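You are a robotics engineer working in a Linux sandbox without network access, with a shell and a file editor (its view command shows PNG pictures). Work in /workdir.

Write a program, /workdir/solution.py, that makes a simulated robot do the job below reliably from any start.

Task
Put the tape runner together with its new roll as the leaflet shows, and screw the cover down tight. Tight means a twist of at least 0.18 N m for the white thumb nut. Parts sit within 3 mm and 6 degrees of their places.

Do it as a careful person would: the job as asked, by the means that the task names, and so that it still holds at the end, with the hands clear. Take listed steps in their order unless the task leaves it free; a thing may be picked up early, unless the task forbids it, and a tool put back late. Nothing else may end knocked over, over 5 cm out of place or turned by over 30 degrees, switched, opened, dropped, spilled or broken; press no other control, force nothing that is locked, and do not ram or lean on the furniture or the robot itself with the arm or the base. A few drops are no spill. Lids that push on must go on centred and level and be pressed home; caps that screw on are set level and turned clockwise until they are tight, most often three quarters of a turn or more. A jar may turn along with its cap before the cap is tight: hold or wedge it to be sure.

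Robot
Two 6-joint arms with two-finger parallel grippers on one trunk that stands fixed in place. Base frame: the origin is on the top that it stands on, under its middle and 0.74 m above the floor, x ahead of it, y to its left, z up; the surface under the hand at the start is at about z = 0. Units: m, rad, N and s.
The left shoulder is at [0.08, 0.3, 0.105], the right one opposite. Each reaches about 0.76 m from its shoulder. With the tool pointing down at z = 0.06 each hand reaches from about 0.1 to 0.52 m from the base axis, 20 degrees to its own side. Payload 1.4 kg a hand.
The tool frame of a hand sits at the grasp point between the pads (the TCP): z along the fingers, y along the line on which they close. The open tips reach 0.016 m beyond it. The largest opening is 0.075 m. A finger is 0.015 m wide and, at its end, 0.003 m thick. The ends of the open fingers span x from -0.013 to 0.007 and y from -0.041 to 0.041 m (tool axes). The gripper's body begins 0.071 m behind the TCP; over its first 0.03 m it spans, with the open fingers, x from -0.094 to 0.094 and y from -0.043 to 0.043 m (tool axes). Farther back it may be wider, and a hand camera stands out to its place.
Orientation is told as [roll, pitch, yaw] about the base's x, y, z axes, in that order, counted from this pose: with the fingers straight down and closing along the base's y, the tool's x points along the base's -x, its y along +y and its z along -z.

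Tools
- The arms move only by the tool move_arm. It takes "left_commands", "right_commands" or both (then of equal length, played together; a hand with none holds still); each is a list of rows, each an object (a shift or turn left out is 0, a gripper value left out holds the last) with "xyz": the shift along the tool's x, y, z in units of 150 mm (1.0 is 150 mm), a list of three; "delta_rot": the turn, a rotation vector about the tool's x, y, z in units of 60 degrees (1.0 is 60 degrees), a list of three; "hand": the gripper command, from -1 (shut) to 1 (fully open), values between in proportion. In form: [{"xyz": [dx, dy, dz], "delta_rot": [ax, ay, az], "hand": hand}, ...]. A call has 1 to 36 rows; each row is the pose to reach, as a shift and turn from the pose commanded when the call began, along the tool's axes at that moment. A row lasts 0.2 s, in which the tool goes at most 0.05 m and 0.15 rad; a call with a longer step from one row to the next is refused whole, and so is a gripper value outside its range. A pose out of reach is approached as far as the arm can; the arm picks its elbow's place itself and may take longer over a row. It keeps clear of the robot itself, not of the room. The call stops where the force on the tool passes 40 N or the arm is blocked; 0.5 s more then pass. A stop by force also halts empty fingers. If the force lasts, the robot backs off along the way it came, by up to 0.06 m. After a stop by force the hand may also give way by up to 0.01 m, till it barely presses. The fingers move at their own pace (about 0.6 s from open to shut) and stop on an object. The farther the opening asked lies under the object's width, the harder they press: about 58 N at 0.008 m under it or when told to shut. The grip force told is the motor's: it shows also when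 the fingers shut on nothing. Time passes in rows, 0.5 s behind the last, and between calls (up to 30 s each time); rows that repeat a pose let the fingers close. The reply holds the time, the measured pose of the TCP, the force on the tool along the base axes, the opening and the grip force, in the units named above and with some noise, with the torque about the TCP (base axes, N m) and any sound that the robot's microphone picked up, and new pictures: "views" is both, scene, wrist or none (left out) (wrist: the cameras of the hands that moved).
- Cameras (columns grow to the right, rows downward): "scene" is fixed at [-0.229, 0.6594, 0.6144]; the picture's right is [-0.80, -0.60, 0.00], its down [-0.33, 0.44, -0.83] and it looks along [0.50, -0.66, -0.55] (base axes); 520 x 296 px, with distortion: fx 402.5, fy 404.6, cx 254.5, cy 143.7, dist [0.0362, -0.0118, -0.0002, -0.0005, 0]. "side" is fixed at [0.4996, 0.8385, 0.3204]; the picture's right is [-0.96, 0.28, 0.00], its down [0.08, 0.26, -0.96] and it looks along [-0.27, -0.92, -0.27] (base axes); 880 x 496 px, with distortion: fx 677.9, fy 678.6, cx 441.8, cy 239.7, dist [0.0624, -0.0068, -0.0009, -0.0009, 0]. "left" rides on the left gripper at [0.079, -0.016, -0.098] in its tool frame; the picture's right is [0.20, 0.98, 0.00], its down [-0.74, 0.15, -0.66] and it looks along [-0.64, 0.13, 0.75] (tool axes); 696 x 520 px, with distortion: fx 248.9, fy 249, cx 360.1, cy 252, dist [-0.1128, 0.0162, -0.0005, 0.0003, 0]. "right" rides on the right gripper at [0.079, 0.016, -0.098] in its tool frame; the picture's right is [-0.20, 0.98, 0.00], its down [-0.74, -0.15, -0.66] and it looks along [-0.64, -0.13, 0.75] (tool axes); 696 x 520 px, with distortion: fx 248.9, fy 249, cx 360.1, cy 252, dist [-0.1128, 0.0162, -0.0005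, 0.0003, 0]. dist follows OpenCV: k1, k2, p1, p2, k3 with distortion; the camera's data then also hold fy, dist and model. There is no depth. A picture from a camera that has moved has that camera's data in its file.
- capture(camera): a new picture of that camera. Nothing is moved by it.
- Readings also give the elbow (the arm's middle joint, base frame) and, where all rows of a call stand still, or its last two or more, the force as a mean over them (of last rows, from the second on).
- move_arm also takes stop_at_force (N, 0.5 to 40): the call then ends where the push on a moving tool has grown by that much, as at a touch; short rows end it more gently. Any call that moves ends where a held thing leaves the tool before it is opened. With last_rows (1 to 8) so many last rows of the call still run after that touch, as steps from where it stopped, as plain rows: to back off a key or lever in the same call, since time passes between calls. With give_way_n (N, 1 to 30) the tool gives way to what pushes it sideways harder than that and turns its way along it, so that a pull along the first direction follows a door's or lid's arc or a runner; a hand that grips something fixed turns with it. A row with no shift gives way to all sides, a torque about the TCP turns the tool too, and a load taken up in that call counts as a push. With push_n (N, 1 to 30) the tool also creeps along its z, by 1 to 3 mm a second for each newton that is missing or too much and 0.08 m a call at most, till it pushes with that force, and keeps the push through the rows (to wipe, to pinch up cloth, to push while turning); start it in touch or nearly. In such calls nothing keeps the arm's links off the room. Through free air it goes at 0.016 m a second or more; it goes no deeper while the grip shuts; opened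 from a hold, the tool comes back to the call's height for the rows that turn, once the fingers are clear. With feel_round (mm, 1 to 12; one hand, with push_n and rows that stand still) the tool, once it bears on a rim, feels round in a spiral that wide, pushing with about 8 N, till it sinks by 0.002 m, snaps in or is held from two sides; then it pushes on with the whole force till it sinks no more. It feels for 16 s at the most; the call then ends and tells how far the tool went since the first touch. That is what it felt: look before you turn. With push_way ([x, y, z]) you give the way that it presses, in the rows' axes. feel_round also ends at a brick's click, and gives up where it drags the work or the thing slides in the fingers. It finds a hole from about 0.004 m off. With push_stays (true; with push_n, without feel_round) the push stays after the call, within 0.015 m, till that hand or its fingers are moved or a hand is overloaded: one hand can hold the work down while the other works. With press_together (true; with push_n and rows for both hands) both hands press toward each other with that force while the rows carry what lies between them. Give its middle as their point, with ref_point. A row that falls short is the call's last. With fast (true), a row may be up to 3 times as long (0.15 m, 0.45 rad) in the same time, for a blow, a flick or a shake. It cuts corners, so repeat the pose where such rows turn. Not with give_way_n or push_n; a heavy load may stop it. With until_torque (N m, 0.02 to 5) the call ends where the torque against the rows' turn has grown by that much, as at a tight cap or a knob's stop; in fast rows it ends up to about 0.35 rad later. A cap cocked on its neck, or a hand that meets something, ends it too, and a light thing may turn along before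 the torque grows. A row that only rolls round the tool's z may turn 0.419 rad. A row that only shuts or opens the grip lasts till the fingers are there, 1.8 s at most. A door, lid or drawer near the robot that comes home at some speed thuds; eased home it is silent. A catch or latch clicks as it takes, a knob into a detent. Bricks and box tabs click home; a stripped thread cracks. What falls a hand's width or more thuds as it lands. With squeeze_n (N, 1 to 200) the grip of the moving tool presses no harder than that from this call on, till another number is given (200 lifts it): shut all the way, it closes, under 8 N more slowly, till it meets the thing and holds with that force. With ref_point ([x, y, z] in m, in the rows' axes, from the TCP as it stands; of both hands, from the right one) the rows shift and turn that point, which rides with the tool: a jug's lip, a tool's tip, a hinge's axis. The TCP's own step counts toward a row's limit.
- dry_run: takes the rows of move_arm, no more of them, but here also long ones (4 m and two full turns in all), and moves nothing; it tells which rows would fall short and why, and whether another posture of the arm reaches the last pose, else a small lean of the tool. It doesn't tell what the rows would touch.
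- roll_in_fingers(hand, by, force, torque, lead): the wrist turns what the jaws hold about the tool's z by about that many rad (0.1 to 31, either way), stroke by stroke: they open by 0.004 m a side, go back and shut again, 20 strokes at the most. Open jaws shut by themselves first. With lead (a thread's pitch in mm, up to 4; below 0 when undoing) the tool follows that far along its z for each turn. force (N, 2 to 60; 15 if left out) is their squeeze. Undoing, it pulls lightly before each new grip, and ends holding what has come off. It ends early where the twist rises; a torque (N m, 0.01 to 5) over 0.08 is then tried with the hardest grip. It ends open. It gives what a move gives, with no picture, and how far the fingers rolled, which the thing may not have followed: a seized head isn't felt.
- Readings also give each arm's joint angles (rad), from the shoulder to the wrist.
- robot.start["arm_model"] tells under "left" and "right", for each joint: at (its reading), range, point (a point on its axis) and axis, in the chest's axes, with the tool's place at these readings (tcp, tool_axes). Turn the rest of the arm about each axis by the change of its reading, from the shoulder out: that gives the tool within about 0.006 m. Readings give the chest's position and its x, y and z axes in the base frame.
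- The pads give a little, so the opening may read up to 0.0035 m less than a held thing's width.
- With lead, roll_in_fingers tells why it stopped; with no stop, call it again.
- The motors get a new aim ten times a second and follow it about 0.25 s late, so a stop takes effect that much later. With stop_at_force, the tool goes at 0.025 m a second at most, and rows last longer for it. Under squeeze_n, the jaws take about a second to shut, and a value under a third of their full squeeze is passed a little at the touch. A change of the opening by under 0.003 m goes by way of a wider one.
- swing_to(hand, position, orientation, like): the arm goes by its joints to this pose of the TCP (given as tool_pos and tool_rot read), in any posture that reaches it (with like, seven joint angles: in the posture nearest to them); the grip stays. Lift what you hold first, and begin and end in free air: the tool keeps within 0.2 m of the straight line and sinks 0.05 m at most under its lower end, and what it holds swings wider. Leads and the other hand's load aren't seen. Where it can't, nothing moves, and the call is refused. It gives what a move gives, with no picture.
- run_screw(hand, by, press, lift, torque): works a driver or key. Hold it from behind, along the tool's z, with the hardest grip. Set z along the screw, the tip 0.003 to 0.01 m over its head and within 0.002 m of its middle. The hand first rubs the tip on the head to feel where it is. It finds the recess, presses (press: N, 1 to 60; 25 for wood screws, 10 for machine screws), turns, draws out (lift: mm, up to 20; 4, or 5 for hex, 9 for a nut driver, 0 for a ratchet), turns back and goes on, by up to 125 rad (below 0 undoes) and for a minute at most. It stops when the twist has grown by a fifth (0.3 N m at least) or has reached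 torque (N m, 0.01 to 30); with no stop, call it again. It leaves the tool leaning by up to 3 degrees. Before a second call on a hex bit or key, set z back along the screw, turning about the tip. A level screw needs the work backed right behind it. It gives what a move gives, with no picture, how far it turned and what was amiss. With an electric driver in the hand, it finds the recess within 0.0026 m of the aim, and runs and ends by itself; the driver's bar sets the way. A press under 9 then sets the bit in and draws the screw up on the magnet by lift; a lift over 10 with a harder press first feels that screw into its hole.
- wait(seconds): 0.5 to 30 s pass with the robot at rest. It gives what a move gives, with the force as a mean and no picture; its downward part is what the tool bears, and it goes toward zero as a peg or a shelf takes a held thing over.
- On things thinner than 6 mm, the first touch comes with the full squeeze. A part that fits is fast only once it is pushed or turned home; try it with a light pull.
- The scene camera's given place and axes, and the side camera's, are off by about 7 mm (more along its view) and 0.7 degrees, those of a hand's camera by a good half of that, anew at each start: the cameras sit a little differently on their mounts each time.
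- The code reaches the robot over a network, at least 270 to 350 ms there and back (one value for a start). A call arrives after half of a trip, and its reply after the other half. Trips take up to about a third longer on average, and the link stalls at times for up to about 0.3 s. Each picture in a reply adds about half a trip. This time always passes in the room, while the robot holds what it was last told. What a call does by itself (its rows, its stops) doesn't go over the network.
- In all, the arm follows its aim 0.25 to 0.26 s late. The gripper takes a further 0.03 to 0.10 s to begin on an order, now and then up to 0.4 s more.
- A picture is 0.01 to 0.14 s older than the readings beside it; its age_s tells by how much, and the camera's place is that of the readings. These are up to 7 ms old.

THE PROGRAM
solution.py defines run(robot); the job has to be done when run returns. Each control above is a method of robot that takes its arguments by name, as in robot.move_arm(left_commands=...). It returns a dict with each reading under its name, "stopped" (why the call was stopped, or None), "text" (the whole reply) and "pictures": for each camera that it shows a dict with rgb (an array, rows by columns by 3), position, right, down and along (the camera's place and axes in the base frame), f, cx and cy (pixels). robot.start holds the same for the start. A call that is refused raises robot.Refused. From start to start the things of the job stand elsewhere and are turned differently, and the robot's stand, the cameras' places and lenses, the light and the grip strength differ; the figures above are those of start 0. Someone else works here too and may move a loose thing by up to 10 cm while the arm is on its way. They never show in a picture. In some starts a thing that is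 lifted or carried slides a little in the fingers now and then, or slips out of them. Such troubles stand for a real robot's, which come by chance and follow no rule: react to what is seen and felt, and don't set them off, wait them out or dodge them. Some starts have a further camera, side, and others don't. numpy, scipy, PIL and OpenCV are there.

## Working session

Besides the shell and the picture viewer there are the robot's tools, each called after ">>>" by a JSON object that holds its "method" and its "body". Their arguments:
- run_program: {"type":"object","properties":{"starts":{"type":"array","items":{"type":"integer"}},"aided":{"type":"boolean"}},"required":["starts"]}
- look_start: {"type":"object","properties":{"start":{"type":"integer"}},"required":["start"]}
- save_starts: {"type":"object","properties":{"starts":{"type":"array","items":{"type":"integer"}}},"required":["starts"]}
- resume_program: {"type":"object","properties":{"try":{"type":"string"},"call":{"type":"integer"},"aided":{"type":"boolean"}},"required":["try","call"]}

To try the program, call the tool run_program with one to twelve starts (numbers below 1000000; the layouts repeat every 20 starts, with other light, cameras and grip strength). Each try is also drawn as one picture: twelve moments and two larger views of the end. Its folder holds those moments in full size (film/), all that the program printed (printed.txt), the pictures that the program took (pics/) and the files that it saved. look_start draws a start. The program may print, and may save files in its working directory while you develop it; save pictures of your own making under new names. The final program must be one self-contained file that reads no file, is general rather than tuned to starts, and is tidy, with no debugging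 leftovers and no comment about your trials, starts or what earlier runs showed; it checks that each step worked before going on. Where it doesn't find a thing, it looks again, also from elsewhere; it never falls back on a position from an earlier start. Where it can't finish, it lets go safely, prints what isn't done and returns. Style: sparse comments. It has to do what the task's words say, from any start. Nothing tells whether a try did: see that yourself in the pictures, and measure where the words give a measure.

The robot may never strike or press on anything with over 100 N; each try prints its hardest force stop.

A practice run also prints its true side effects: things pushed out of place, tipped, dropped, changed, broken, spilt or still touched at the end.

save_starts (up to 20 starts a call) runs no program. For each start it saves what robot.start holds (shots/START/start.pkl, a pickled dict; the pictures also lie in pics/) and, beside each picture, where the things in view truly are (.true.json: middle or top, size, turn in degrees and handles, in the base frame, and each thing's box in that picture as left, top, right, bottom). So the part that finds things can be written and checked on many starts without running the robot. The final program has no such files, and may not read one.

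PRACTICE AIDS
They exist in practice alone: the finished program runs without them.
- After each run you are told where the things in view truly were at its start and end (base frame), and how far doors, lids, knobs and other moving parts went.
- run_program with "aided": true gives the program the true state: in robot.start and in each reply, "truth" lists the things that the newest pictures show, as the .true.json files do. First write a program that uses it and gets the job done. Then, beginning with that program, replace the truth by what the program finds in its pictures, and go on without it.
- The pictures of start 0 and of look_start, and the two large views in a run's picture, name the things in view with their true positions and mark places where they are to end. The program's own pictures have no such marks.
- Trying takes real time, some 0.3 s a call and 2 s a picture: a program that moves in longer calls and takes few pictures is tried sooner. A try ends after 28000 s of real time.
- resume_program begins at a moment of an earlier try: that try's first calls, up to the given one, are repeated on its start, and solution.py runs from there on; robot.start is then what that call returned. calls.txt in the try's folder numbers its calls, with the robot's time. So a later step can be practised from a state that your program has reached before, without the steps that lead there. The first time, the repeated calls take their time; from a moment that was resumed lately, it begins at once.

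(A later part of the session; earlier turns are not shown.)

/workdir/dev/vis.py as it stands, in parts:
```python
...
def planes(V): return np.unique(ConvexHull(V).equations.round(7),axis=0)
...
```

View /tmp/a.png

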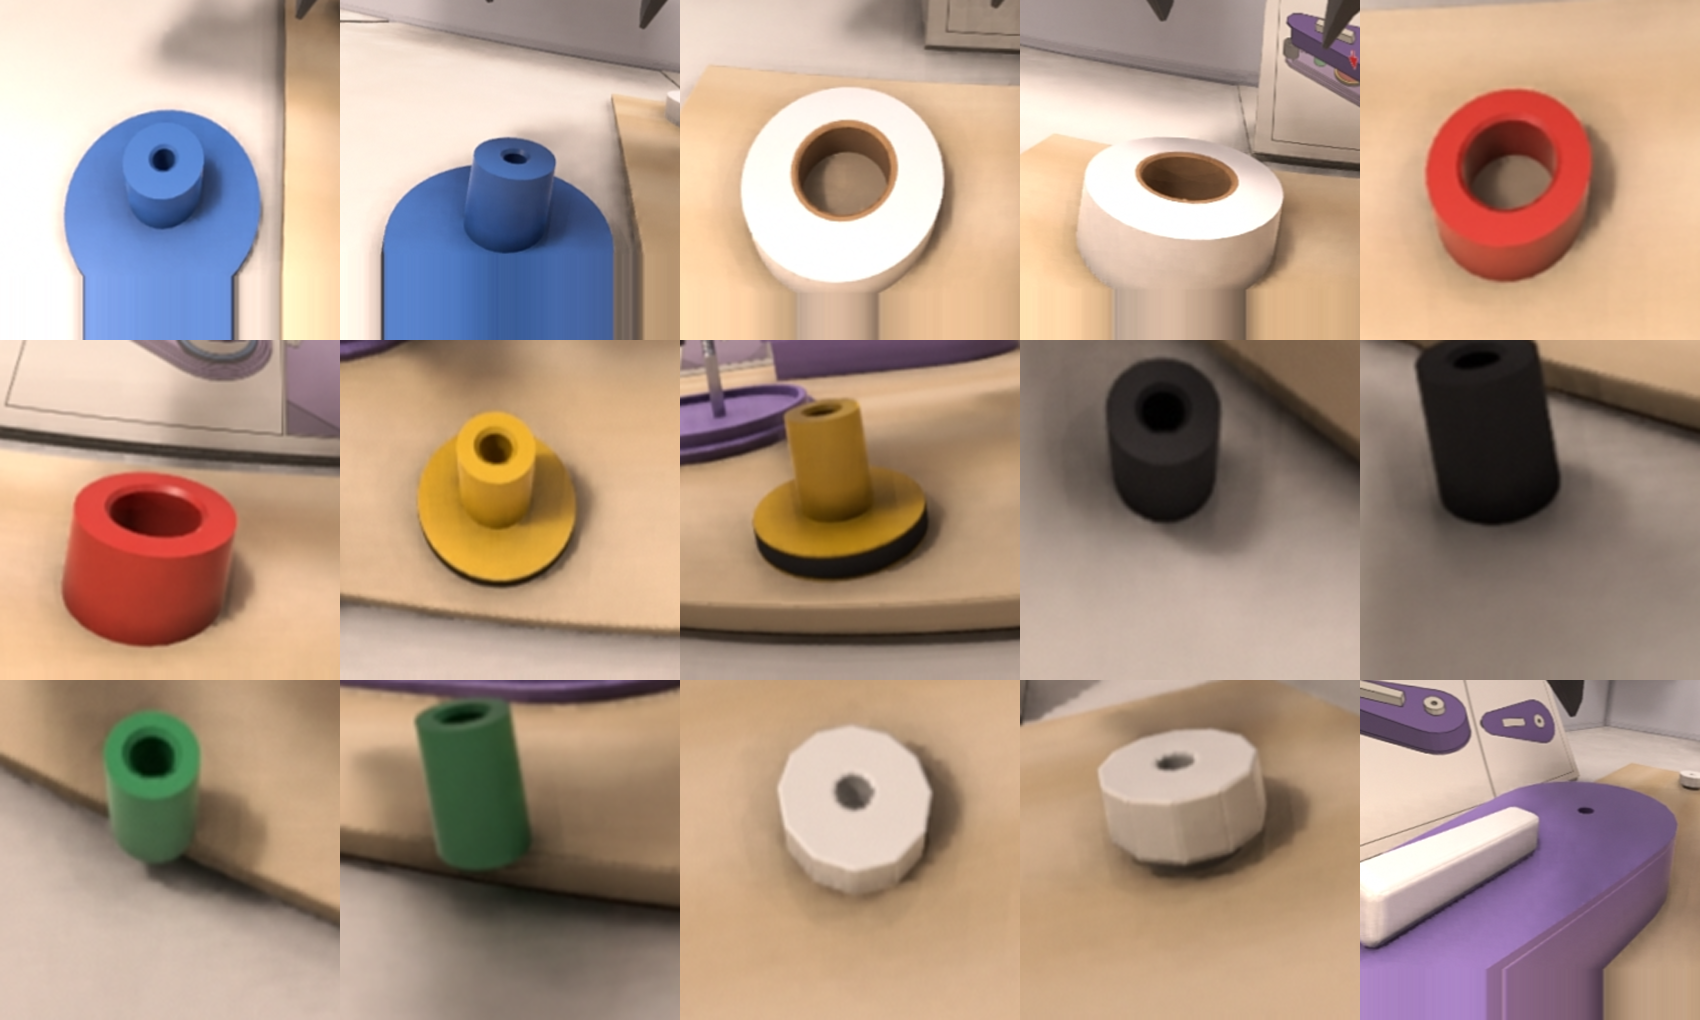

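```bash
mkdir -p /workdir/src; cd /workdir/src; cat > a_geom.py <<'E'
"""Assembles the tape runner as its leaflet shows and screws the cover down.

Outlines of the parts, the board and the fingers are fitted to the hand cameras'
pictures. A Kalman filter joins the fits with the arms' readings, so that it learns
where the hands truly are, and every move is aimed and checked by it.
"""
import cv2
import numpy as np
from scipy.spatial import ConvexHull
from scipy.spatial.transform import Rotation

MM = 0.001
DEG = np.pi / 180
UP = np.array([0.0, 0.0, 1.0])
TOOL_DOWN = np.diag([-1.0, 1.0, -1.0])
norm = np.linalg.norm


# ---------------------------------------------------------------- geometry

def rot(vector):
    return cv2.Rodrigues(np.asarray(vector, float))[0]


def rotvec(R):
    return Rotation.from_matrix(R).as_rotvec()


def frame(R=np.eye(3), p=(0, 0, 0)):
    T = np.eye(4)
    T[:3, :3], T[:3, 3] = R, p
    return T


def shift(x=0.0, y=0.0, z=0.0):
    return frame(p=(x, y, z))


def inv(T):
    return frame(T[:3, :3].T, -T[:3, :3].T @ T[:3, 3])


def apply(T, X):
    return np.asarray(X) @ T[:3, :3].T + T[:3, 3]


def twist(x):
    return frame(rot(x[3:6]), x[:3])


def untwist(T):
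    return np.r_[T[:3, 3], rotvec(T[:3, :3])]


def spread(distance, angle):
    return np.r_[np.broadcast_to(distance, 3), np.broadcast_to(angle, 3)]


def unit(v):
    return np.asarray(v, float) / (norm(v) + 1e-12)


def wrap(angle):
    return (angle + np.pi) % (2 * np.pi) - np.pi


def heading(v):
    return np.arctan2(v[1], v[0])


def between(a, b):
    """The shortest rotation that takes direction a to direction b."""
    axis = np.cross(a, b)
    angle = np.arctan2(norm(axis), np.dot(a, b))
    if norm(axis) < 1e-9:
        axis = np.cross(a, np.eye(3)[np.argmin(np.abs(a))])
    return rot(unit(axis) * angle)


def tilt(T):
    return np.arccos(np.clip(T[2, 2], -1, 1))


def tool_axes(yaw, pitch=0.0):
    """Fingers down; a negative pitch swings them forward, away from the camera."""
    return rot(UP * yaw) @ rot([0, pitch, 0]) @ TOOL_DOWN


def ramp(x, low, high):
    return np.clip((x - low) / (high - low), 0, 1)


class Solid:
    """A convex body, given by its corners in mm."""

    def __init__(self, corners):
        self.corners = np.asarray(corners, float) * MM
        self.planes = np.unique(ConvexHull(self.corners).equations.round(7), axis=0)
        self.middle = self.corners.mean(0)
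        self.radius = norm(self.corners - self.middle, axis=1).max()

    def depth(self, X):
        """How far points lie outside the body (negative: inside)."""
        return (X @ self.planes[:, :3].T + self.planes[:, 3]).max(-1)

    def pierced(self, eye, X, grow):
        """Whether rays from eye to X meet the body before X, and at all."""
        start = self.planes[:, :3] @ eye + self.planes[:, 3] - grow
        rate = (X - eye) @ self.planes[:, :3].T + 1e-15
        t = -start / rate
        enter = np.where(rate < 0, t, -np.inf).max(1)
        leave = np.where(rate > 0, t, np.inf).min(1)
        met = (enter < leave) & (leave > 0)
        return met & (enter < 1), met


def prism(outline, *levels):
    return np.vstack([np.c_[outline, np.full(len(outline), z)] for z in levels])


def box(xs, ys, zs):
    return np.array([(x, y, z) for x in xs for y in ys for z in zs], float)


def ring(radius, centre=(0, 0), sides=40):
    a = np.arange(sides) * 2 * np.pi / sides
    return centre + radius * np.c_[np.cos(a), np.sin(a)]


def cylinder(radius, *levels):
    return prism(ring(radius), *levels)


class Kinematics:
    def __init__(self, model, chest):
        joints = [i for i, axis in enumerate(model["axis"]) if norm(axis) > 0.5]
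        self.joints = joints
        self.home = np.array(model["at"])[joints]
        self.low, self.high = np.array(model["range"])[joints].T
        self.points = apply(chest, np.array(model["point"])[joints])
        self.axes = np.array([chest[:3, :3] @ unit(model["axis"][i]) for i in joints])
        axes = Rotation.from_matrix(np.transpose(model["tool_axes"])).as_matrix()
        self.tool = chest @ frame(axes, model["tcp"])

    def forward(self, q):
        """The tool's pose, its Jacobian in the base frame and the joints' places."""
        R, t = np.eye(3), np.zeros(3)
        axes, points = np.empty((6, 3)), np.empty((6, 3))
        for i in range(6):
            axes[i], points[i] = R @ self.axes[i], R @ self.points[i] + t
            R = R @ rot(self.axes[i] * (q[i] - self.home[i]))
            t = points[i] - R @ self.points[i]
        T = frame(R, t) @ self.tool
        return T, np.vstack([np.cross(axes, T[:3, 3] - points).T, axes.T]), points

    def inverse(self, goal, q=None, lever=0.2, margin=0.03):
        """Joint angles for a pose, and by how much (m) they fall short of it."""
        q = (self.home if q is None else q).copy()
        weight = spread(1, lever)
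        low, high = self.low + margin, self.high - margin
        for _ in range(40):
            T, J, _ = self.forward(q)
            error = np.r_[goal[:3, 3] - T[:3, 3], rotvec(goal[:3, :3] @ T[:3, :3].T)] * weight
            J = J * weight[:, None]
            pull = J.T @ error
            J = J * ~((q <= low) & (pull < 0) | (q >= high) & (pull > 0))
            damping = 1e-6 + 0.05 * norm(error)
            step = np.linalg.solve(J.T @ J + damping * lever ** 2 * 10 * np.eye(6), J.T @ error)
            if np.abs(step).max() < 1e-4:
                break
            q = np.clip(q + step * min(1, 0.5 / np.abs(step).max()), low, high)
        return q, norm(error)
E
cat > c_view.py <<'E'


# ---------------------------------------------------------------- pictures

class View:
    """A hand camera's picture, white-balanced on the gripper's grey body."""

    def __init__(self, picture):
        rgb = picture["rgb"]
        self.focal = np.array([picture["f"], picture.get("fy", picture["f"])])
        self.centre = np.array([picture["cx"], picture["cy"]])
        self.distortion = np.array(picture.get("dist", np.zeros(5)), float)
        self.size = np.array(rgb.shape[1::-1])
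        axes = np.transpose([picture["right"], picture["down"], picture["along"]])
        self.told = frame(Rotation.from_matrix(axes).as_matrix(), picture["position"])
        column = int(self.centre[0])
        grey = rgb[-45:-5, column - 25:column + 25].mean((0, 1)) + 1
        self.image = (rgb * (grey.mean() / grey)).astype(np.float32)

    def pixels(self, X):
        xy = X[..., :2] / np.maximum(X[..., 2:], 0.005)
        x, y = xy[..., 0], xy[..., 1]
        r2 = x * x + y * y
        k1, k2, p1, p2 = self.distortion[:4]
        skew = np.stack([2 * p1 * x * y + p2 * (r2 + 2 * x * x),
                         2 * p2 * x * y + p1 * (r2 + 2 * y * y)], -1)
        return (xy * (1 + k1 * r2 + k2 * r2 * r2)[..., None] + skew) * self.focal + self.centre

    def rays(self, uv):
        X = np.concatenate([(uv - self.centre) / self.focal, np.ones(uv.shape[:-1] + (1,))], -1)
        for _ in range(15):
            X[..., :2] += (uv - self.pixels(X)) / self.focal
        return X

    def shows(self, X, margin=4):
        uv = self.pixels(X)
        return (X[..., 2] > 0.02) & ((uv > margin) & (uv < self.size - 1 - margin)).all(-1)

    def colours(self, uv):
        uv = uv.astype(np.float32)
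        return cv2.remap(self.image, uv[..., 0], uv[..., 1], cv2.INTER_LINEAR,
                         borderMode=cv2.BORDER_REPLICATE)

    def find_edges(self, uv, normal, reach, rule):
        """Offset along each normal to the best edge that fits the rule, and its weight."""
        t = np.arange(-reach - 2, reach + 2.01, 0.5)
        line = uv[:, None] + t[:, None] * normal[:, None]
        along = (normal[:, ::-1] * [1, -1])[:, None]
        colour = sum(self.colours(line + k * along) for k in (-1, 0, 1)) / 3
        slope = norm(colour[:, 2:] - colour[:, :-2], axis=2)
        before, here, after, t = slope[:, 2:-4], slope[:, 3:-3], slope[:, 4:-2], t[4:-4]
        peak = (here >= before) & (here > after) & (here > 3)
        score = peak * rule(colour[:, :-8], colour[:, 8:]) * here / (here + 40)
        best = (score * np.exp(-0.5 * (t / reach) ** 2)).argmax(1)
        rows = np.arange(len(best))
        found = score[rows, best] > 0
        a, b, c = before[rows, best], here[rows, best], after[rows, best]
        return t[best] + found * 0.25 * (a - c) / np.minimum(a - 2 * b + c, -1e-6), found * b / (b + 12)

    def best_shift(self, traces, reach):
        """The shift in the picture at which an outline meets most edges."""
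        steps = np.arange(-reach, reach + 0.1, 1.0 if reach < 12 else 1.5)
        shifts = np.stack(np.meshgrid(steps, steps), -1).reshape(-1, 2)
        total = np.zeros(len(shifts))
        for trace in traces:
            uv, normal = trace.uv[::2, None] + shifts, trace.normal[::2, None]
            inner, outer = self.colours(uv - 1.6 * normal), self.colours(uv + 1.6 * normal)
            contrast = norm(inner - outer, axis=2)
            total += (trace.rule(inner, outer) * contrast / (contrast + 25)).sum(0)
        return shifts[np.argmax(total * (1 - 0.1 * (norm(shifts, axis=1) / reach) ** 2))]


class Trace:
    """Points on an edge of a model, where the picture should show them."""

    def __init__(self, view, T, points, tangents, rule, telling=True):
        self.points, self.rule, self.telling = points, rule, telling
        self.uv = view.pixels(apply(T, points))
        along = view.pixels(apply(T, points + 1e-5 * tangents)) - self.uv
        self.normal = along[:, ::-1] * [1, -1] / (norm(along, axis=1)[:, None] + 1e-15)


def silhouette(view, T, corners):
    seen = apply(T, corners)
    if (seen[:, 2] < 0.02).any():
        seen = seen[seen[:, 2] >= 0.02]
        corners = apply(inv(T), seen)
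    if len(corners) < 3:
        return np.empty((0, 3)), np.empty((0, 3))
    flat = seen[:, :2] / seen[:, 2:] * view.focal
    first = cv2.convexHull(flat.astype(np.float32), returnPoints=False)[:, 0]
    second = np.roll(first, -1)
    length = norm(flat[second] - flat[first], axis=1) + 1e-9
    run = np.r_[0, np.cumsum(length)]
    count = int(np.clip(run[-1] / 2, 16, 300))
    s = (np.arange(count) + 0.5) * run[-1] / count
    k = np.searchsorted(run, s) - 1
    edge = corners[second[k]] - corners[first[k]]
    return (corners[first[k]] + edge * ((s - run[k]) / length[k])[:, None],
            edge / (norm(edge, axis=1)[:, None] + 1e-12))


def hidden(X, blockers):
    """Which points (camera frame) lie behind any of the (pose, solid, margin) blockers."""
    hid = np.zeros(len(X), bool)
    way = X / norm(X, axis=1)[:, None]
    for T, solid, margin in blockers:
        near = ~hid & (norm(np.cross(way, apply(T, solid.middle)), axis=1) < solid.radius + margin)
        if near.any():
            back = inv(T)
            hid[near] = solid.pierced(back[:3, 3], apply(back, X[near]), margin)[0]
    return hid


def trace_shape(view, T, shape, blockers):
    """The shape's edges in sight, and the share of its telling edges that they make up."""
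    eye = inv(T)[:3, 3]
    traces, possible, in_sight = [], 0, 0
    for edge in shape.edges:
        if edge.facing * (eye[2] - edge.corners[0, 2]) < 0:
            continue
        points, tangents = edge.sample(view, T)
        if not len(points):
            continue
        shown, backed = points[:, 2] >= edge.above, np.zeros(len(points), bool)
        for solid in shape.solids:
            before, met = solid.pierced(eye, points, -0.15 * MM)
            shown &= ~before
            backed |= met
        X = apply(T, points)
        clear = view.shows(X)
        clear[clear] = ~hidden(X[clear], blockers)
        for rule, where in ((edge.outer, ~backed), (edge.inner, backed)):
            if rule is None:
                continue
            use = shown & where & clear
            if edge.telling:
                possible += (shown & where).sum()
                in_sight += use.sum()
            if use.any():
                traces.append(Trace(view, T, points[use], tangents[use], rule, edge.telling))
    return traces, in_sight / max(possible, 1)


class Fit:
    """Fits a pose in the camera's frame to a picture's edges, held by a prior.

    The seventh unknown is how far all edges seem grown by blur, in pixels.
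    """

    def __init__(self, view, T, covariance, tracer, reach, noise=0.3, search=0):
        self.view, self.T, self.noise = view, T, noise
        self.quality = self.share = self.count = 0
        self.grown, self.start = 0.0, T
        self.prior = np.linalg.inv(covariance)
        traces, self.share = tracer(T)
        telling = [t for t in traces if t.telling]
        if not telling:
            return
        if search:
            move = view.best_shift(telling, search)
            self.solve([(t, t.normal @ move, np.ones(len(t.uv))) for t in telling], 1.5)
        while reach > 3:
            self.refine(tracer, reach)
            reach *= 0.6
        for reach in (3, 2, 1.5):
            self.refine(tracer, reach)

    def refine(self, tracer, reach):
        traces, self.share = tracer(self.T)
        traces = [t for t in traces if t.telling or reach <= 8]
        self.quality = self.count = 0
        if any(t.telling for t in traces):
            reach = round(reach * 2) / 2
            self.solve([(t, *self.view.find_edges(t.uv, t.normal, reach, t.rule)) for t in traces],
                       reach / 4)

    def solve(self, found, scale):
        points = np.vstack([t.points for t, _, _ in found])
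        normal = np.vstack([t.normal for t, _, _ in found])
        target = np.vstack([t.uv + offset[:, None] * t.normal for t, offset, _ in found])
        weight = np.concatenate([w for _, _, w in found])
        telling = np.concatenate([np.full(len(w), t.telling) for t, _, w in found])
        # Neighbouring points err alike, so a long outline counts as fewer of them.
        sigma = self.noise * max(2.0, np.sqrt(len(points) / 30)) * max(1, scale * 2)
        steps = np.eye(3)[:, None] * 1e-6
        for _ in range(4):
            X = apply(self.T, points)
            uv = self.view.pixels(X)
            slope = ((self.view.pixels(X + steps) - uv) * normal).sum(2).T @ self.T[:3, :3] * 1e6
            J = np.c_[slope, np.cross(points, slope), np.ones(len(points))]
            error = ((uv - target) * normal).sum(1) + self.grown
            W = weight ** 2 / (1 + (error / scale) ** 2) / sigma ** 2
            info, pull = J.T @ (J * W[:, None]), -J.T @ (W * error)
            info[6, 6] += 0.15 ** -2
            pull[6] -= self.grown * 0.15 ** -2
            total, offset = info.copy(), untwist(inv(self.start) @ self.T)
            total[:6, :6] += self.prior
            step = np.linalg.solve(total, pull - np.r_[self.prior @ offset, 0])
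            self.T, self.grown = self.T @ twist(step), self.grown + step[6]
        pull -= info @ step
        self.info = info[:6, :6] - np.outer(info[:6, 6], info[6, :6]) / info[6, 6]
        self.pull = pull[:6] - info[:6, 6] * pull[6] / info[6, 6]
        self.surprise = offset @ self.prior @ offset
        self.count = telling.sum()
        self.quality = np.mean((weight[telling] > 0) / (1 + (error[telling] / (2.7 * self.noise)) ** 4))
E
cat > b_shapes.py <<'E'


# ---------------------------------------------------------------- colours
# A tint tells how much a colour is a thing's own, from 0 to 1. An edge rule
# tells how well the colours inside and outside an edge fit that edge.

def ratios(colour):
    log = np.log(colour + 8)
    return log[..., 0] - log[..., 1], log[..., 2] - log[..., 1]


def purple(colour):
    red, blue = ratios(colour)
    return ramp(blue, 0.08, 0.28) * ramp(red, -0.04, 0.06) * ramp(red - blue, 0.35, 0.15)


def blue(colour):
    red, blue = ratios(colour)
    return ramp(blue - red, 0.15, 0.45) * ramp(red, 0.0, -0.08) * ramp(blue, 0.0, 0.12)


def yellow(colour):
    red, blue = ratios(colour)
    return ramp(blue, -0.5, -0.85) * ramp(red, 0.5, 0.35) * ramp(red, -0.2, -0.05)


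def red(colour):
    red, blue = ratios(colour)
    return ramp(red, 0.35, 0.7) * ramp(red + blue, 0.0, 0.3)


def green(colour):
    red, blue = ratios(colour)
    return ramp(red, -0.08, -0.3) * ramp(blue, 0.0, -0.12)


def wood(colour):
    red, blue = ratios(colour)
    return ramp(red - blue, 0.12, 0.3) * ramp(blue, -0.75, -0.55) * ramp(blue, 0.0, -0.08)


def brown(colour):
    red, blue = ratios(colour)
    return ramp(red - blue, 0.35, 0.6) * ramp(red, 0.12, 0.25) * ramp(blue, -0.12, -0.25)


def pale(colour):
    red, blue = ratios(colour)
    return ramp(np.abs(red - blue), 0.3, 0.15) * ramp(np.abs(blue), 0.25, 0.12)


def black(colour):
    return ramp(colour.max(-1), 110, 70) * pale(colour + 30)


def brightness(colour):
    return np.log(colour.mean(-1) + 8)


def leaving(tint):
    return lambda inner, outer: ramp(tint(inner) - tint(outer), 0.2, 0.6)


def entering(tint):
    return lambda inner, outer: ramp(tint(outer) - tint(inner), 0.2, 0.6)


def darker(inner, outer):
    return ramp(brightness(outer) - brightness(inner), 0.06, 0.25)


def dark_edge(inner, outer):
    return ramp(brightness(outer) - brightness(inner), 0.2, 0.5) * ramp(inner.max(-1), 150, 110)


def white_edge(inner, outer):
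    return pale(inner) * ramp(norm(inner - outer, axis=-1), 8, 20) * ramp(inner.max(-1), 50, 70)


def steel_edge(inner, outer):
    return 1.0 * (purple(inner) <= purple(outer) + 0.1)


def any_edge(inner, outer):
    return ramp(norm(inner - outer, axis=-1), 8, 20)


# ---------------------------------------------------------------- shapes (mm)

class Edge:
    """The outline of a convex set of corners.

    outer is its rule against the background and inner its rule against the thing
    itself. A flat one with facing 1 or -1 shows only from above or below.
    """

    def __init__(self, corners, outer=None, inner=None, telling=True, facing=0, above=-1.0):
        self.corners = np.asarray(corners, float) * MM
        self.outer, self.inner, self.telling = outer, inner, telling
        self.facing, self.above = facing, above

    def sample(self, view, T):
        return silhouette(view, T, self.corners)


class Rim(Edge):
    """The edges of a flat polygon that may reach past the camera."""

    def sample(self, view, T):
        ends = np.roll(self.corners, -1, 0)
        points = [np.linspace(a, b, int(norm(b - a) / 0.004), False)
                  for a, b in zip(self.corners, ends)]
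        tangents = [np.tile(unit(p[0] - p[1]), (len(p), 1)) for p in points]
        return np.vstack(points), np.vstack(tangents)


class Shape:
    def __init__(self, solids, edges, tint, height, grip=None, round_=True, noise=0.3):
        self.solids = [Solid(corners) for corners in solids]
        self.edges, self.tint, self.round, self.noise = edges, tint, round_, noise
        self.height = height * MM
        self.corners = np.vstack([solid.corners for solid in self.solids])
        self.middle = (self.corners.min(0) + self.corners.max(0)) / 2
        self.radius = norm((self.corners - self.middle)[:, :2], axis=1).max()
        if grip:
            self.grip_point, self.grip_width = np.array(grip[0]) * MM, grip[1] * MM


def wheel(radius, hub, tint, disc=4, height=25):
    plate, boss, rule = cylinder(radius, 0, disc), cylinder(hub, disc, height), leaving(tint)
    return Shape([plate, boss],
                 [Edge(cylinder(radius, disc), rule, rule, facing=1),
                  Edge(boss, rule),
                  Edge(cylinder(radius, 0), dark_edge, telling=False),
                  Edge(boss, inner=any_edge, telling=False, above=(disc + 3) * MM),
                  Edge(cylinder(hub, height), inner=any_edge, telling=False, facing=1)],
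                 tint, height, ((0, 0, 18), 2 * hub))


def tube(radius, bore, height, tint, rule):
    body = cylinder(radius, 0, height)
    edges = [Edge(body, rule)]
    for level, facing in ((height, 1), (0, -1)):
        edges += [Edge(cylinder(radius, level), inner=any_edge, telling=False, facing=facing)]
    return Shape([body], edges, tint, height, ((0, 0, height * 0.65), 2 * radius))


def tape_roll(radius=27, core=13.2, height=15):
    body = cylinder(radius, 0, height)
    edges = [Edge(body, white_edge)]
    for level, facing in ((height, 1), (0, -1)):
        edges += [Edge(cylinder(core, level), inner=leaving(brown), facing=facing),
                  Edge(cylinder(radius, level), inner=any_edge, telling=False, facing=facing)]
    return Shape([body], edges, brown, height, ((0, 0, 9), 2 * radius))


def thumb_nut(radius=13.7, collar=8, step=4, bore=3.3, height=14):
    head, foot = cylinder(radius, step, height), cylinder(collar, 0, step)
    return Shape([head, foot],
                 [Edge(head, white_edge),
                  Edge(cylinder(bore, height), inner=darker, facing=1),
                  Edge(cylinder(bore, 0), inner=darker, facing=-1),
                  Edge(cylinder(radius, height), inner=any_edge, telling=False, facing=1),
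                  Edge(foot, white_edge, any_edge, telling=False)],
                 pale, height, ((0, 0, 10), 2 * radius))


def teardrop(radius, *nose):
    a = np.radians(np.linspace(77, 283, 15))
    half = np.array(nose, float)
    return np.vstack([radius * np.c_[np.cos(a), np.sin(a)], half * [1, -1], half[::-1]])


PINS = {"post": (0, 0, 48.5), "drive": (50.5, 0, 26.4),
        "guide": (90.1, -5.05, 26.4), "nose": (125.1, 0, 26.4)}
PLATE = 3.9
OUTLINE = teardrop(43.9, (119.4, 17.4), (128, 11), (130.8, 0))


def runner_case():
    plate, rim = prism(OUTLINE, 0, PLATE), prism(teardrop(40.7, (118, 14.4)), PLATE, 9)
    pins = [np.vstack([prism(ring(3, (x, y), 16), PLATE, top - 1.25), prism(ring(1.75, (x, y), 16), top)])
            for x, y, top in PINS.values()]
    return Shape([plate, rim] + pins,
                 [Edge(plate, leaving(purple)), Edge(rim, leaving(purple))]
                 + [Edge(pin, steel_edge, steel_edge, telling=False, above=12 * MM) for pin in pins],
                 purple, 48.5, ((50.5, 0, 20), 6), round_=False)


def runner_cover(top=35, front=119.4, side=17.4, bar0=42, bar1=92, bar=7, bar_top=45, hole=3.6):
    walls = prism(teardrop(43.9, (front, side)), 0, top)
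    lid = prism(OUTLINE, top - 3, top)
    handle = box((bar0, bar1), (-bar, bar), (top, bar_top))
    return Shape([walls, lid, handle],
                 [Edge(walls, leaving(purple)), Edge(lid, leaving(purple)),
                  Edge(handle, white_edge, entering(purple), telling=False),
                  Edge(cylinder(hole, top), inner=darker, telling=False, facing=1)],
                 purple, bar_top, (((bar0 + bar1) / 2, 0, bar_top - 4), 2 * bar), round_=False)


def project_board():
    outline = [(145, 300), (-145, 300), (-145, -300), (145, -300)]
    return Shape([prism(outline, 0, 8)],
                 [Rim(prism(outline, level), leaving(wood)) for level in (0, 8)],
                 wood, 8, round_=False, noise=0.7)
E
cat > ../dev/lib.py <<'E'
import glob,pickle,os
for _f in sorted(glob.glob('/workdir/src/[a-y]_*.py')): exec(compile(open(_f).read(),_f,'exec'))
def load(run,start=None):
    return pickle.load(open(glob.glob(f'/workdir/runs/{run:03d}_start{"*" if start is None else start}/log.pkl')[0],'rb'))
def save(im,n='/tmp/a.png'): cv2.imwrite(n,np.ascontiguousarray(np.clip(im,0,255).astype(np.uint8)[...,::-1]))
def zoom(a,s): return cv2.resize(a,None,fx=s,fy=s,interpolation=cv2.INTER_CUBIC)
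def tile(ims,n):
    h=max(i.shape[0] for i in ims);w=max(i.shape[1] for i in ims)
    ims=[np.pad(i,((0,h-i.shape[0]),(0,w-i.shape[1]),(0,0))) for i in ims]
    while len(ims)%n: ims.append(ims[0]*0)
    return np.vstack([np.hstack(ims[i:i+n]) for i in range(0,len(ims),n)])
def crop(v,traces,size=300,label='',pad=8):
    p=np.vstack([t.uv for t in traces]);c=(p.min(0)+p.max(0))/2;r=(p.max(0)-p.min(0)).max()/2+pad;s=size/2/r
    M=np.array([[-s,0,size/2+s*c[0]],[0,-s,size/2+s*c[1]]])
    im=np.clip(cv2.warpAffine(v.image,M,(size,size),flags=cv2.INTER_CUBIC),0,255).astype(np.uint8)
    for t in traces:
        off,w=v.find_edges(t.uv,t.normal,1.5,t.rule)
        for u,o,ww in zip(t.uv,off,w):
            cv2.circle(im,tuple(((M@np.r_[u,1])*16).astype(int)),16,((0,255,0) if t.telling else (0,255,255)) if ww>0 and abs(o)<.6 else (255,0,0),-1,cv2.LINE_AA,4)
    cv2.putText(im,label,(2,12),0,.42,(0,0,0),3);cv2.putText(im,label,(2,12),0,.42,(255,255,255));return im
E
cd ../dev; cat > fitparts.py <<'E'
from lib import *
import json
from scipy.optimize import minimize
def views(run,tag):
    out=[]
    for o in load(run):
        if o['tag']==tag: out.append((View(o['pictures'][o['side']]),[t for t in o['truth'] if tag in t['name']][0]))
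    return out
def start(v,t,sh):
    R=rot(UP*(np.radians(t['yaw'])+np.pi));c=np.array(t['centre']);p=c-R@sh.middle;p[2]=t['foot_top_z'][0]
    return inv(v.told)@frame(R,p)
def fit(v,T,sh,search=0,reach=3,s=(.01,.04)):
    return Fit(v,T,np.diag(spread(*s)**2),lambda T:trace_shape(v,T,sh,[]),reach,search=search)
def dims(make,g,vs,free):
    sh=make(**g);Ts=[fit(v,start(v,t,sh),sh,45 if sh.round else 0,8 if sh.round else 40).T for v,t in vs]
    for it in range(6):
        sh=make(**g);Ts=[fit(v,T,sh,reach=6 if it<2 else 3,s=(.004,.01)).T for (v,t),T in zip(vs,Ts)]
        A=[];B=[];n=len(free)
        for k,((v,t),T) in enumerate(zip(vs,Ts)):
            tr,_=trace_shape(v,T,sh,[])
            alt=[trace_shape(v,T,make(**{**g,f:g[f]+.1}),[])[0] for f in free]
            for m,t in enumerate(tr):
                off,w=v.find_edges(t.uv,t.normal,6 if it<2 else 2,t.rule);J=np.zeros((len(off),n+6*len(vs)))
                for j,a in enumerate(alt):
                    if len(a)!=len(tr): continue
                    i=norm(t.uv[:,None]-a[m].uv,axis=2).argmin(1);d=a[m].uv[i]-t.uv
                    J[:,j]=np.clip((d*(t.normal+a[m].normal[i])/2).sum(1)/.1,-8,8)*(norm(d,axis=1)<2)*((t.normal*a[m].normal[i]).sum(1)>.95)
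                for j in range(6): J[:,n+6*k+j]=((v.pixels(apply(T@twist(np.eye(6)[j]*1e-6),t.points))-t.uv)*t.normal).sum(1)*1e3
                W=w/np.sqrt(1+(off/(2 if it<2 else .4))**2);A.append(J*W[:,None]);B.append(off*W)
        A=np.vstack(A);B=np.concatenate(B);x=np.linalg.solve(A.T@A+np.diag(np.r_[[.5]*n,np.tile([.01]*6,len(vs))]),A.T@B)
        for j,f in enumerate(free): g[f]+=x[j]
        Ts=[T@twist(x[n+6*k:][:6]/1000) for k,T in enumerate(Ts)]
    sh=make(**g);print({k:round(float(v),2) for k,v in g.items() if not callable(v)})
    ims=[]
    for (v,t),T in zip(vs,Ts):
        f=fit(v,T,sh);ims.append(crop(v,trace_shape(v,f.T,sh,[])[0],280,f'q{f.quality:.2f} g{f.grown:.2f} tilt{tilt(v.told@f.T)/DEG:.1f}'))
    return ims
if __name__=='__main__':
    ims=[]
    ims+=dims(wheel,dict(radius=32,hub=11,tint=blue,disc=4,height=25),views(6,'large'),['hub','height'])
    ims+=dims(wheel,dict(radius=18,hub=8,tint=yellow,disc=4,height=25),views(6,'small'),['hub','disc','height'])
    ims+=dims(tape_roll,dict(radius=27,core=13.2,height=15),views(6,'new tape'),['core','height'])
    ims+=dims(tube,dict(radius=15,bore=8,height=15,tint=red,rule=leaving(red)),views(6,'red'),['height'])
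    ims+=dims(tube,dict(radius=9,bore=8,height=20,tint=black,rule=dark_edge),views(6,'black'),['radius'])
    ims+=dims(tube,dict(radius=7,bore=8,height=20,tint=green,rule=leaving(green)),views(6,'green'),['radius'])
    ims+=dims(thumb_nut,dict(radius=13.8,collar=8,step=4,bore=3.3,height=14),views(6,'nut'),['collar','step','bore'])
    ims+=dims(runner_cover,dict(top=35,front=119.4,side=17.4,bar0=42,bar1=92,bar=7,bar_top=45,hole=3.6),views(4,'cover'),['top','front','side','bar0','bar1','bar','bar_top','hole'])
    save(tile(ims,6))
E
export OMP_NUM_THREADS=1; time python3 fitparts.py
```

```text
{'radius': 32.0, 'hub': 11.99, 'disc': 4.0, 'height': 23.97}
{'radius': 18.0, 'hub': 7.86, 'disc': 4.33, 'height': 25.65}
{'radius': 27.0, 'core': 12.8, 'height': 14.69}
{'radius': 15.0, 'bore': 8.0, 'height': 15.05}
{'radius': 8.96, 'bore': 8.0, 'height': 20.0}
{'radius': 6.94, 'bore': 8.0, 'height': 20.0}
{'radius': 13.8, 'collar': 7.74, 'step': 4.12, 'bore': 3.39, 'height': 14.0}
{'top': 31.23, 'front': 119.91, 'side': 17.3, 'bar0': 40.47, 'bar1': 89.78, 'bar': 6.58, 'bar_top': 42.98, 'hole': 3.67}
real	0m8.319s
user	0m7.884s
sys	0m0.341s
```

View /tmp/a.png

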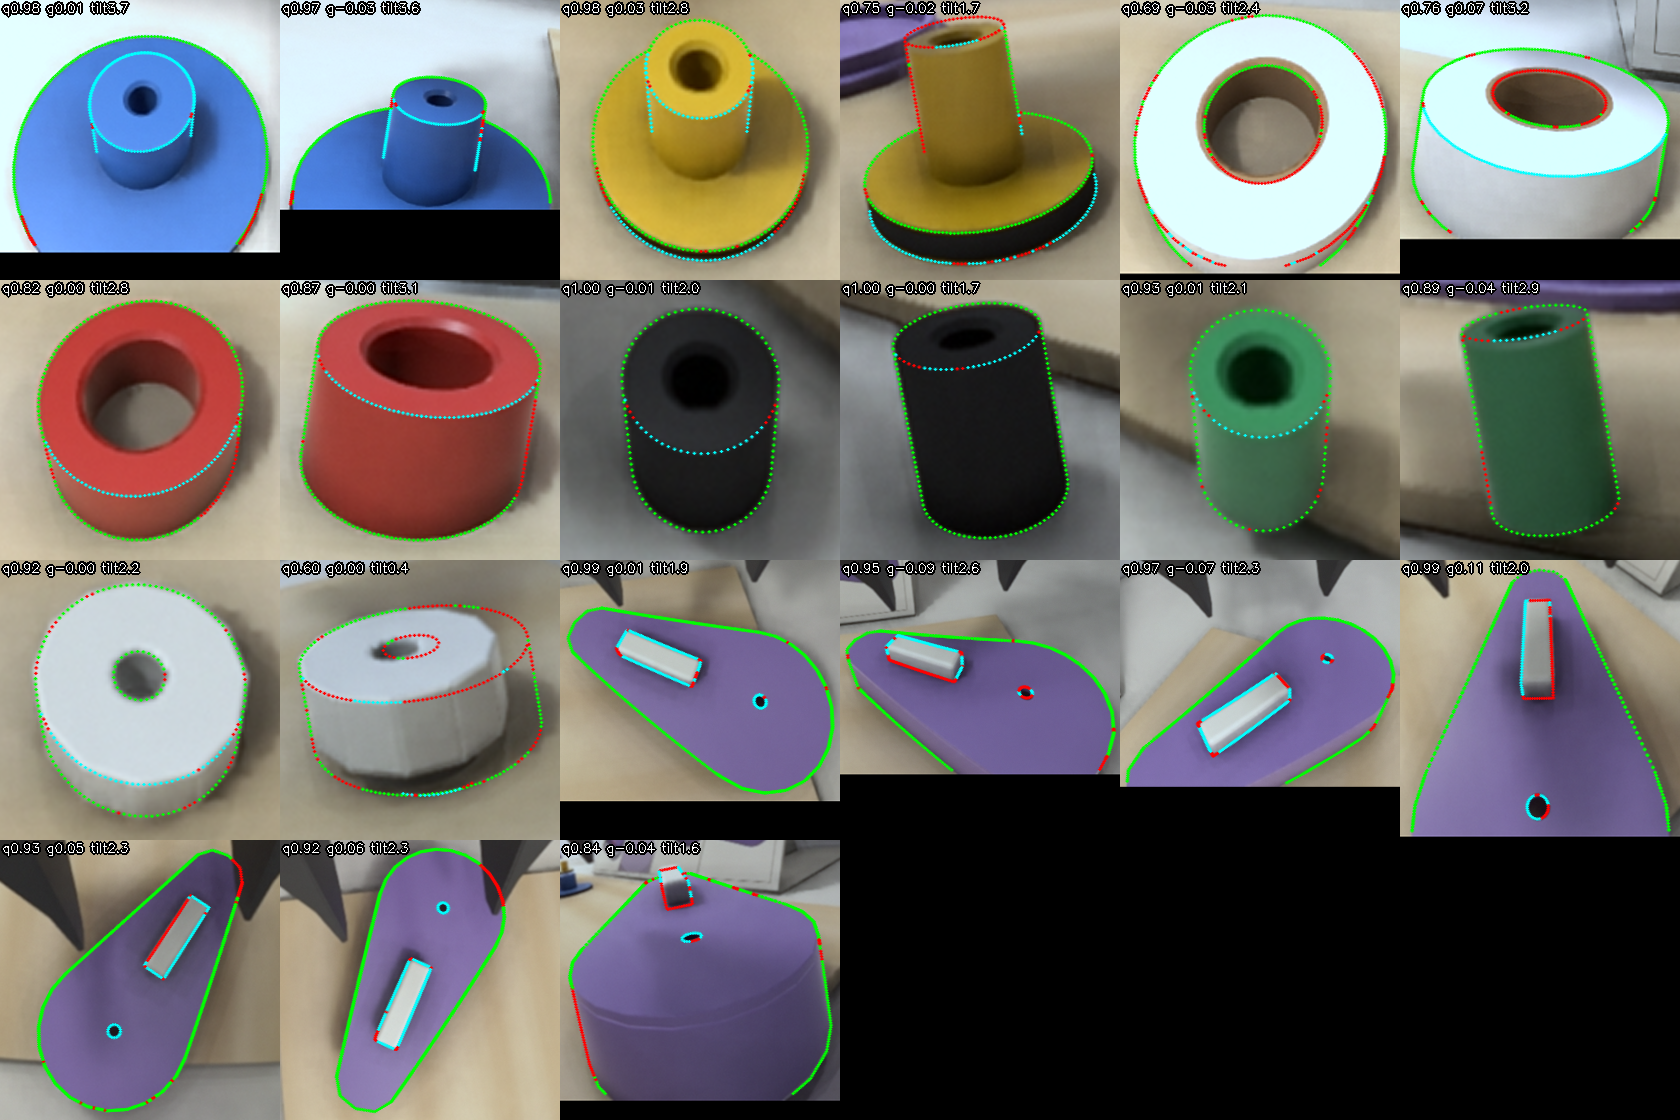

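```bash
cd /workdir; ls -la . src dev runs; wc -l src/*
```

```text
.:
total 44
drwxr-xr-x  8 agent agent 4096 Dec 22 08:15 .
drwxr-xr-x 22 root  root  4096 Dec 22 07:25 ..
drwxr-xr-x  2 agent agent 4096 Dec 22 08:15 dev
drwxr-xr-x  2 agent agent 4096 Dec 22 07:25 pics
drwxr-xr-x 10 agent agent 4096 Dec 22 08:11 runs
drwxr-xr-x 22 agent agent 4096 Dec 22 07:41 shots
-rw-r--r--  1 agent agent 4844 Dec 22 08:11 solution.py
drwxr-xr-x  2 agent agent 4096 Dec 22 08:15 src
drwxr-xr-x  3 agent agent 4096 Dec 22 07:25 start0
-rw-r--r--  1 agent agent  546 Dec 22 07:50 summ.py

dev:
total 88
drwxr-xr-x 2 agent agent 4096 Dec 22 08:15 .
drwxr-xr-x 8 agent agent 4096 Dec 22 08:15 ..
-rw-r--r-- 1 agent agent 3941 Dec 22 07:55 base.py
-rw-r--r-- 1 agent agent 1442 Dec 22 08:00 cam.py
-rw-r--r-- 1 agent agent 3226 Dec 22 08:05 case.pkl
-rw-r--r-- 1 agent agent 3260 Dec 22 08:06 case2.pkl
-rw-r--r-- 1 agent agent  753 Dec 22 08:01 clk.py
-rw-r--r-- 1 agent agent  846 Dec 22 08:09 fing.pkl
-rw-r--r-- 1 agent agent 1266 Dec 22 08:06 fitarm.py
-rw-r--r-- 1 agent agent 4108 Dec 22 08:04 fitcase.py
-rw-r--r-- 1 agent agent 1343 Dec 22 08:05 fitcase2.py
-rw-r--r-- 1 agent agent 3871 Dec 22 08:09 fitfing.py
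-rw-r--r-- 1 agent agent 3220 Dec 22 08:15 fitparts.py
-rw-r--r-- 1 agent agent 1976 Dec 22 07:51 kin.py
-rw-r--r-- 1 agent agent 1434 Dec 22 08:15 lib.py
-rw-r--r-- 1 agent agent 3521 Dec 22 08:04 vis.py
-rw-r--r-- 1 agent agent  948 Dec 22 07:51 x1.py
-rw-r--r-- 1 agent agent 1665 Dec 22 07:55 x2.py
-rw-r--r-- 1 agent agent  493 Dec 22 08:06 x3.py
-rw-r--r-- 1 agent agent  903 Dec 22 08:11 x4.py

runs:
total 40
drwxr-xr-x 10 agent agent 4096 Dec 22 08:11 .
drwxr-xr-x  8 agent agent 4096 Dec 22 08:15 ..
drwxr-xr-x  4 agent agent 4096 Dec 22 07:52 002_start0
drwxr-xr-x  4 agent agent 4096 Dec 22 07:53 003_start0
drwxr-xr-x  4 agent agent 4096 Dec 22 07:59 004_start0
drwxr-xr-x  4 agent agent 4096 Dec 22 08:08 005_start1
drwxr-xr-x  4 agent agent 4096 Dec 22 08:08 005_start10
drwxr-xr-x  4 agent agent 4096 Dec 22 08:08 005_start18
drwxr-xr-x  4 agent agent 4096 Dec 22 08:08 005_start9
drwxr-xr-x  4 agent agent 4096 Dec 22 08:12 006_start18

src:
total 36
drwxr-xr-x 2 agent agent 4096 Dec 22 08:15 .
drwxr-xr-x 8 agent agent 4096 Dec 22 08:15 ..
-rw-r--r-- 1 agent agent 5504 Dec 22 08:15 a_geom.py
-rw-r--r-- 1 agent agent 7685 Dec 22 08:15 b_shapes.py
-rw-r--r-- 1 agent agent 9642 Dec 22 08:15 c_view.py
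  172 src/a_geom.py
  205 src/b_shapes.py
  206 src/c_view.py
  583 total
```

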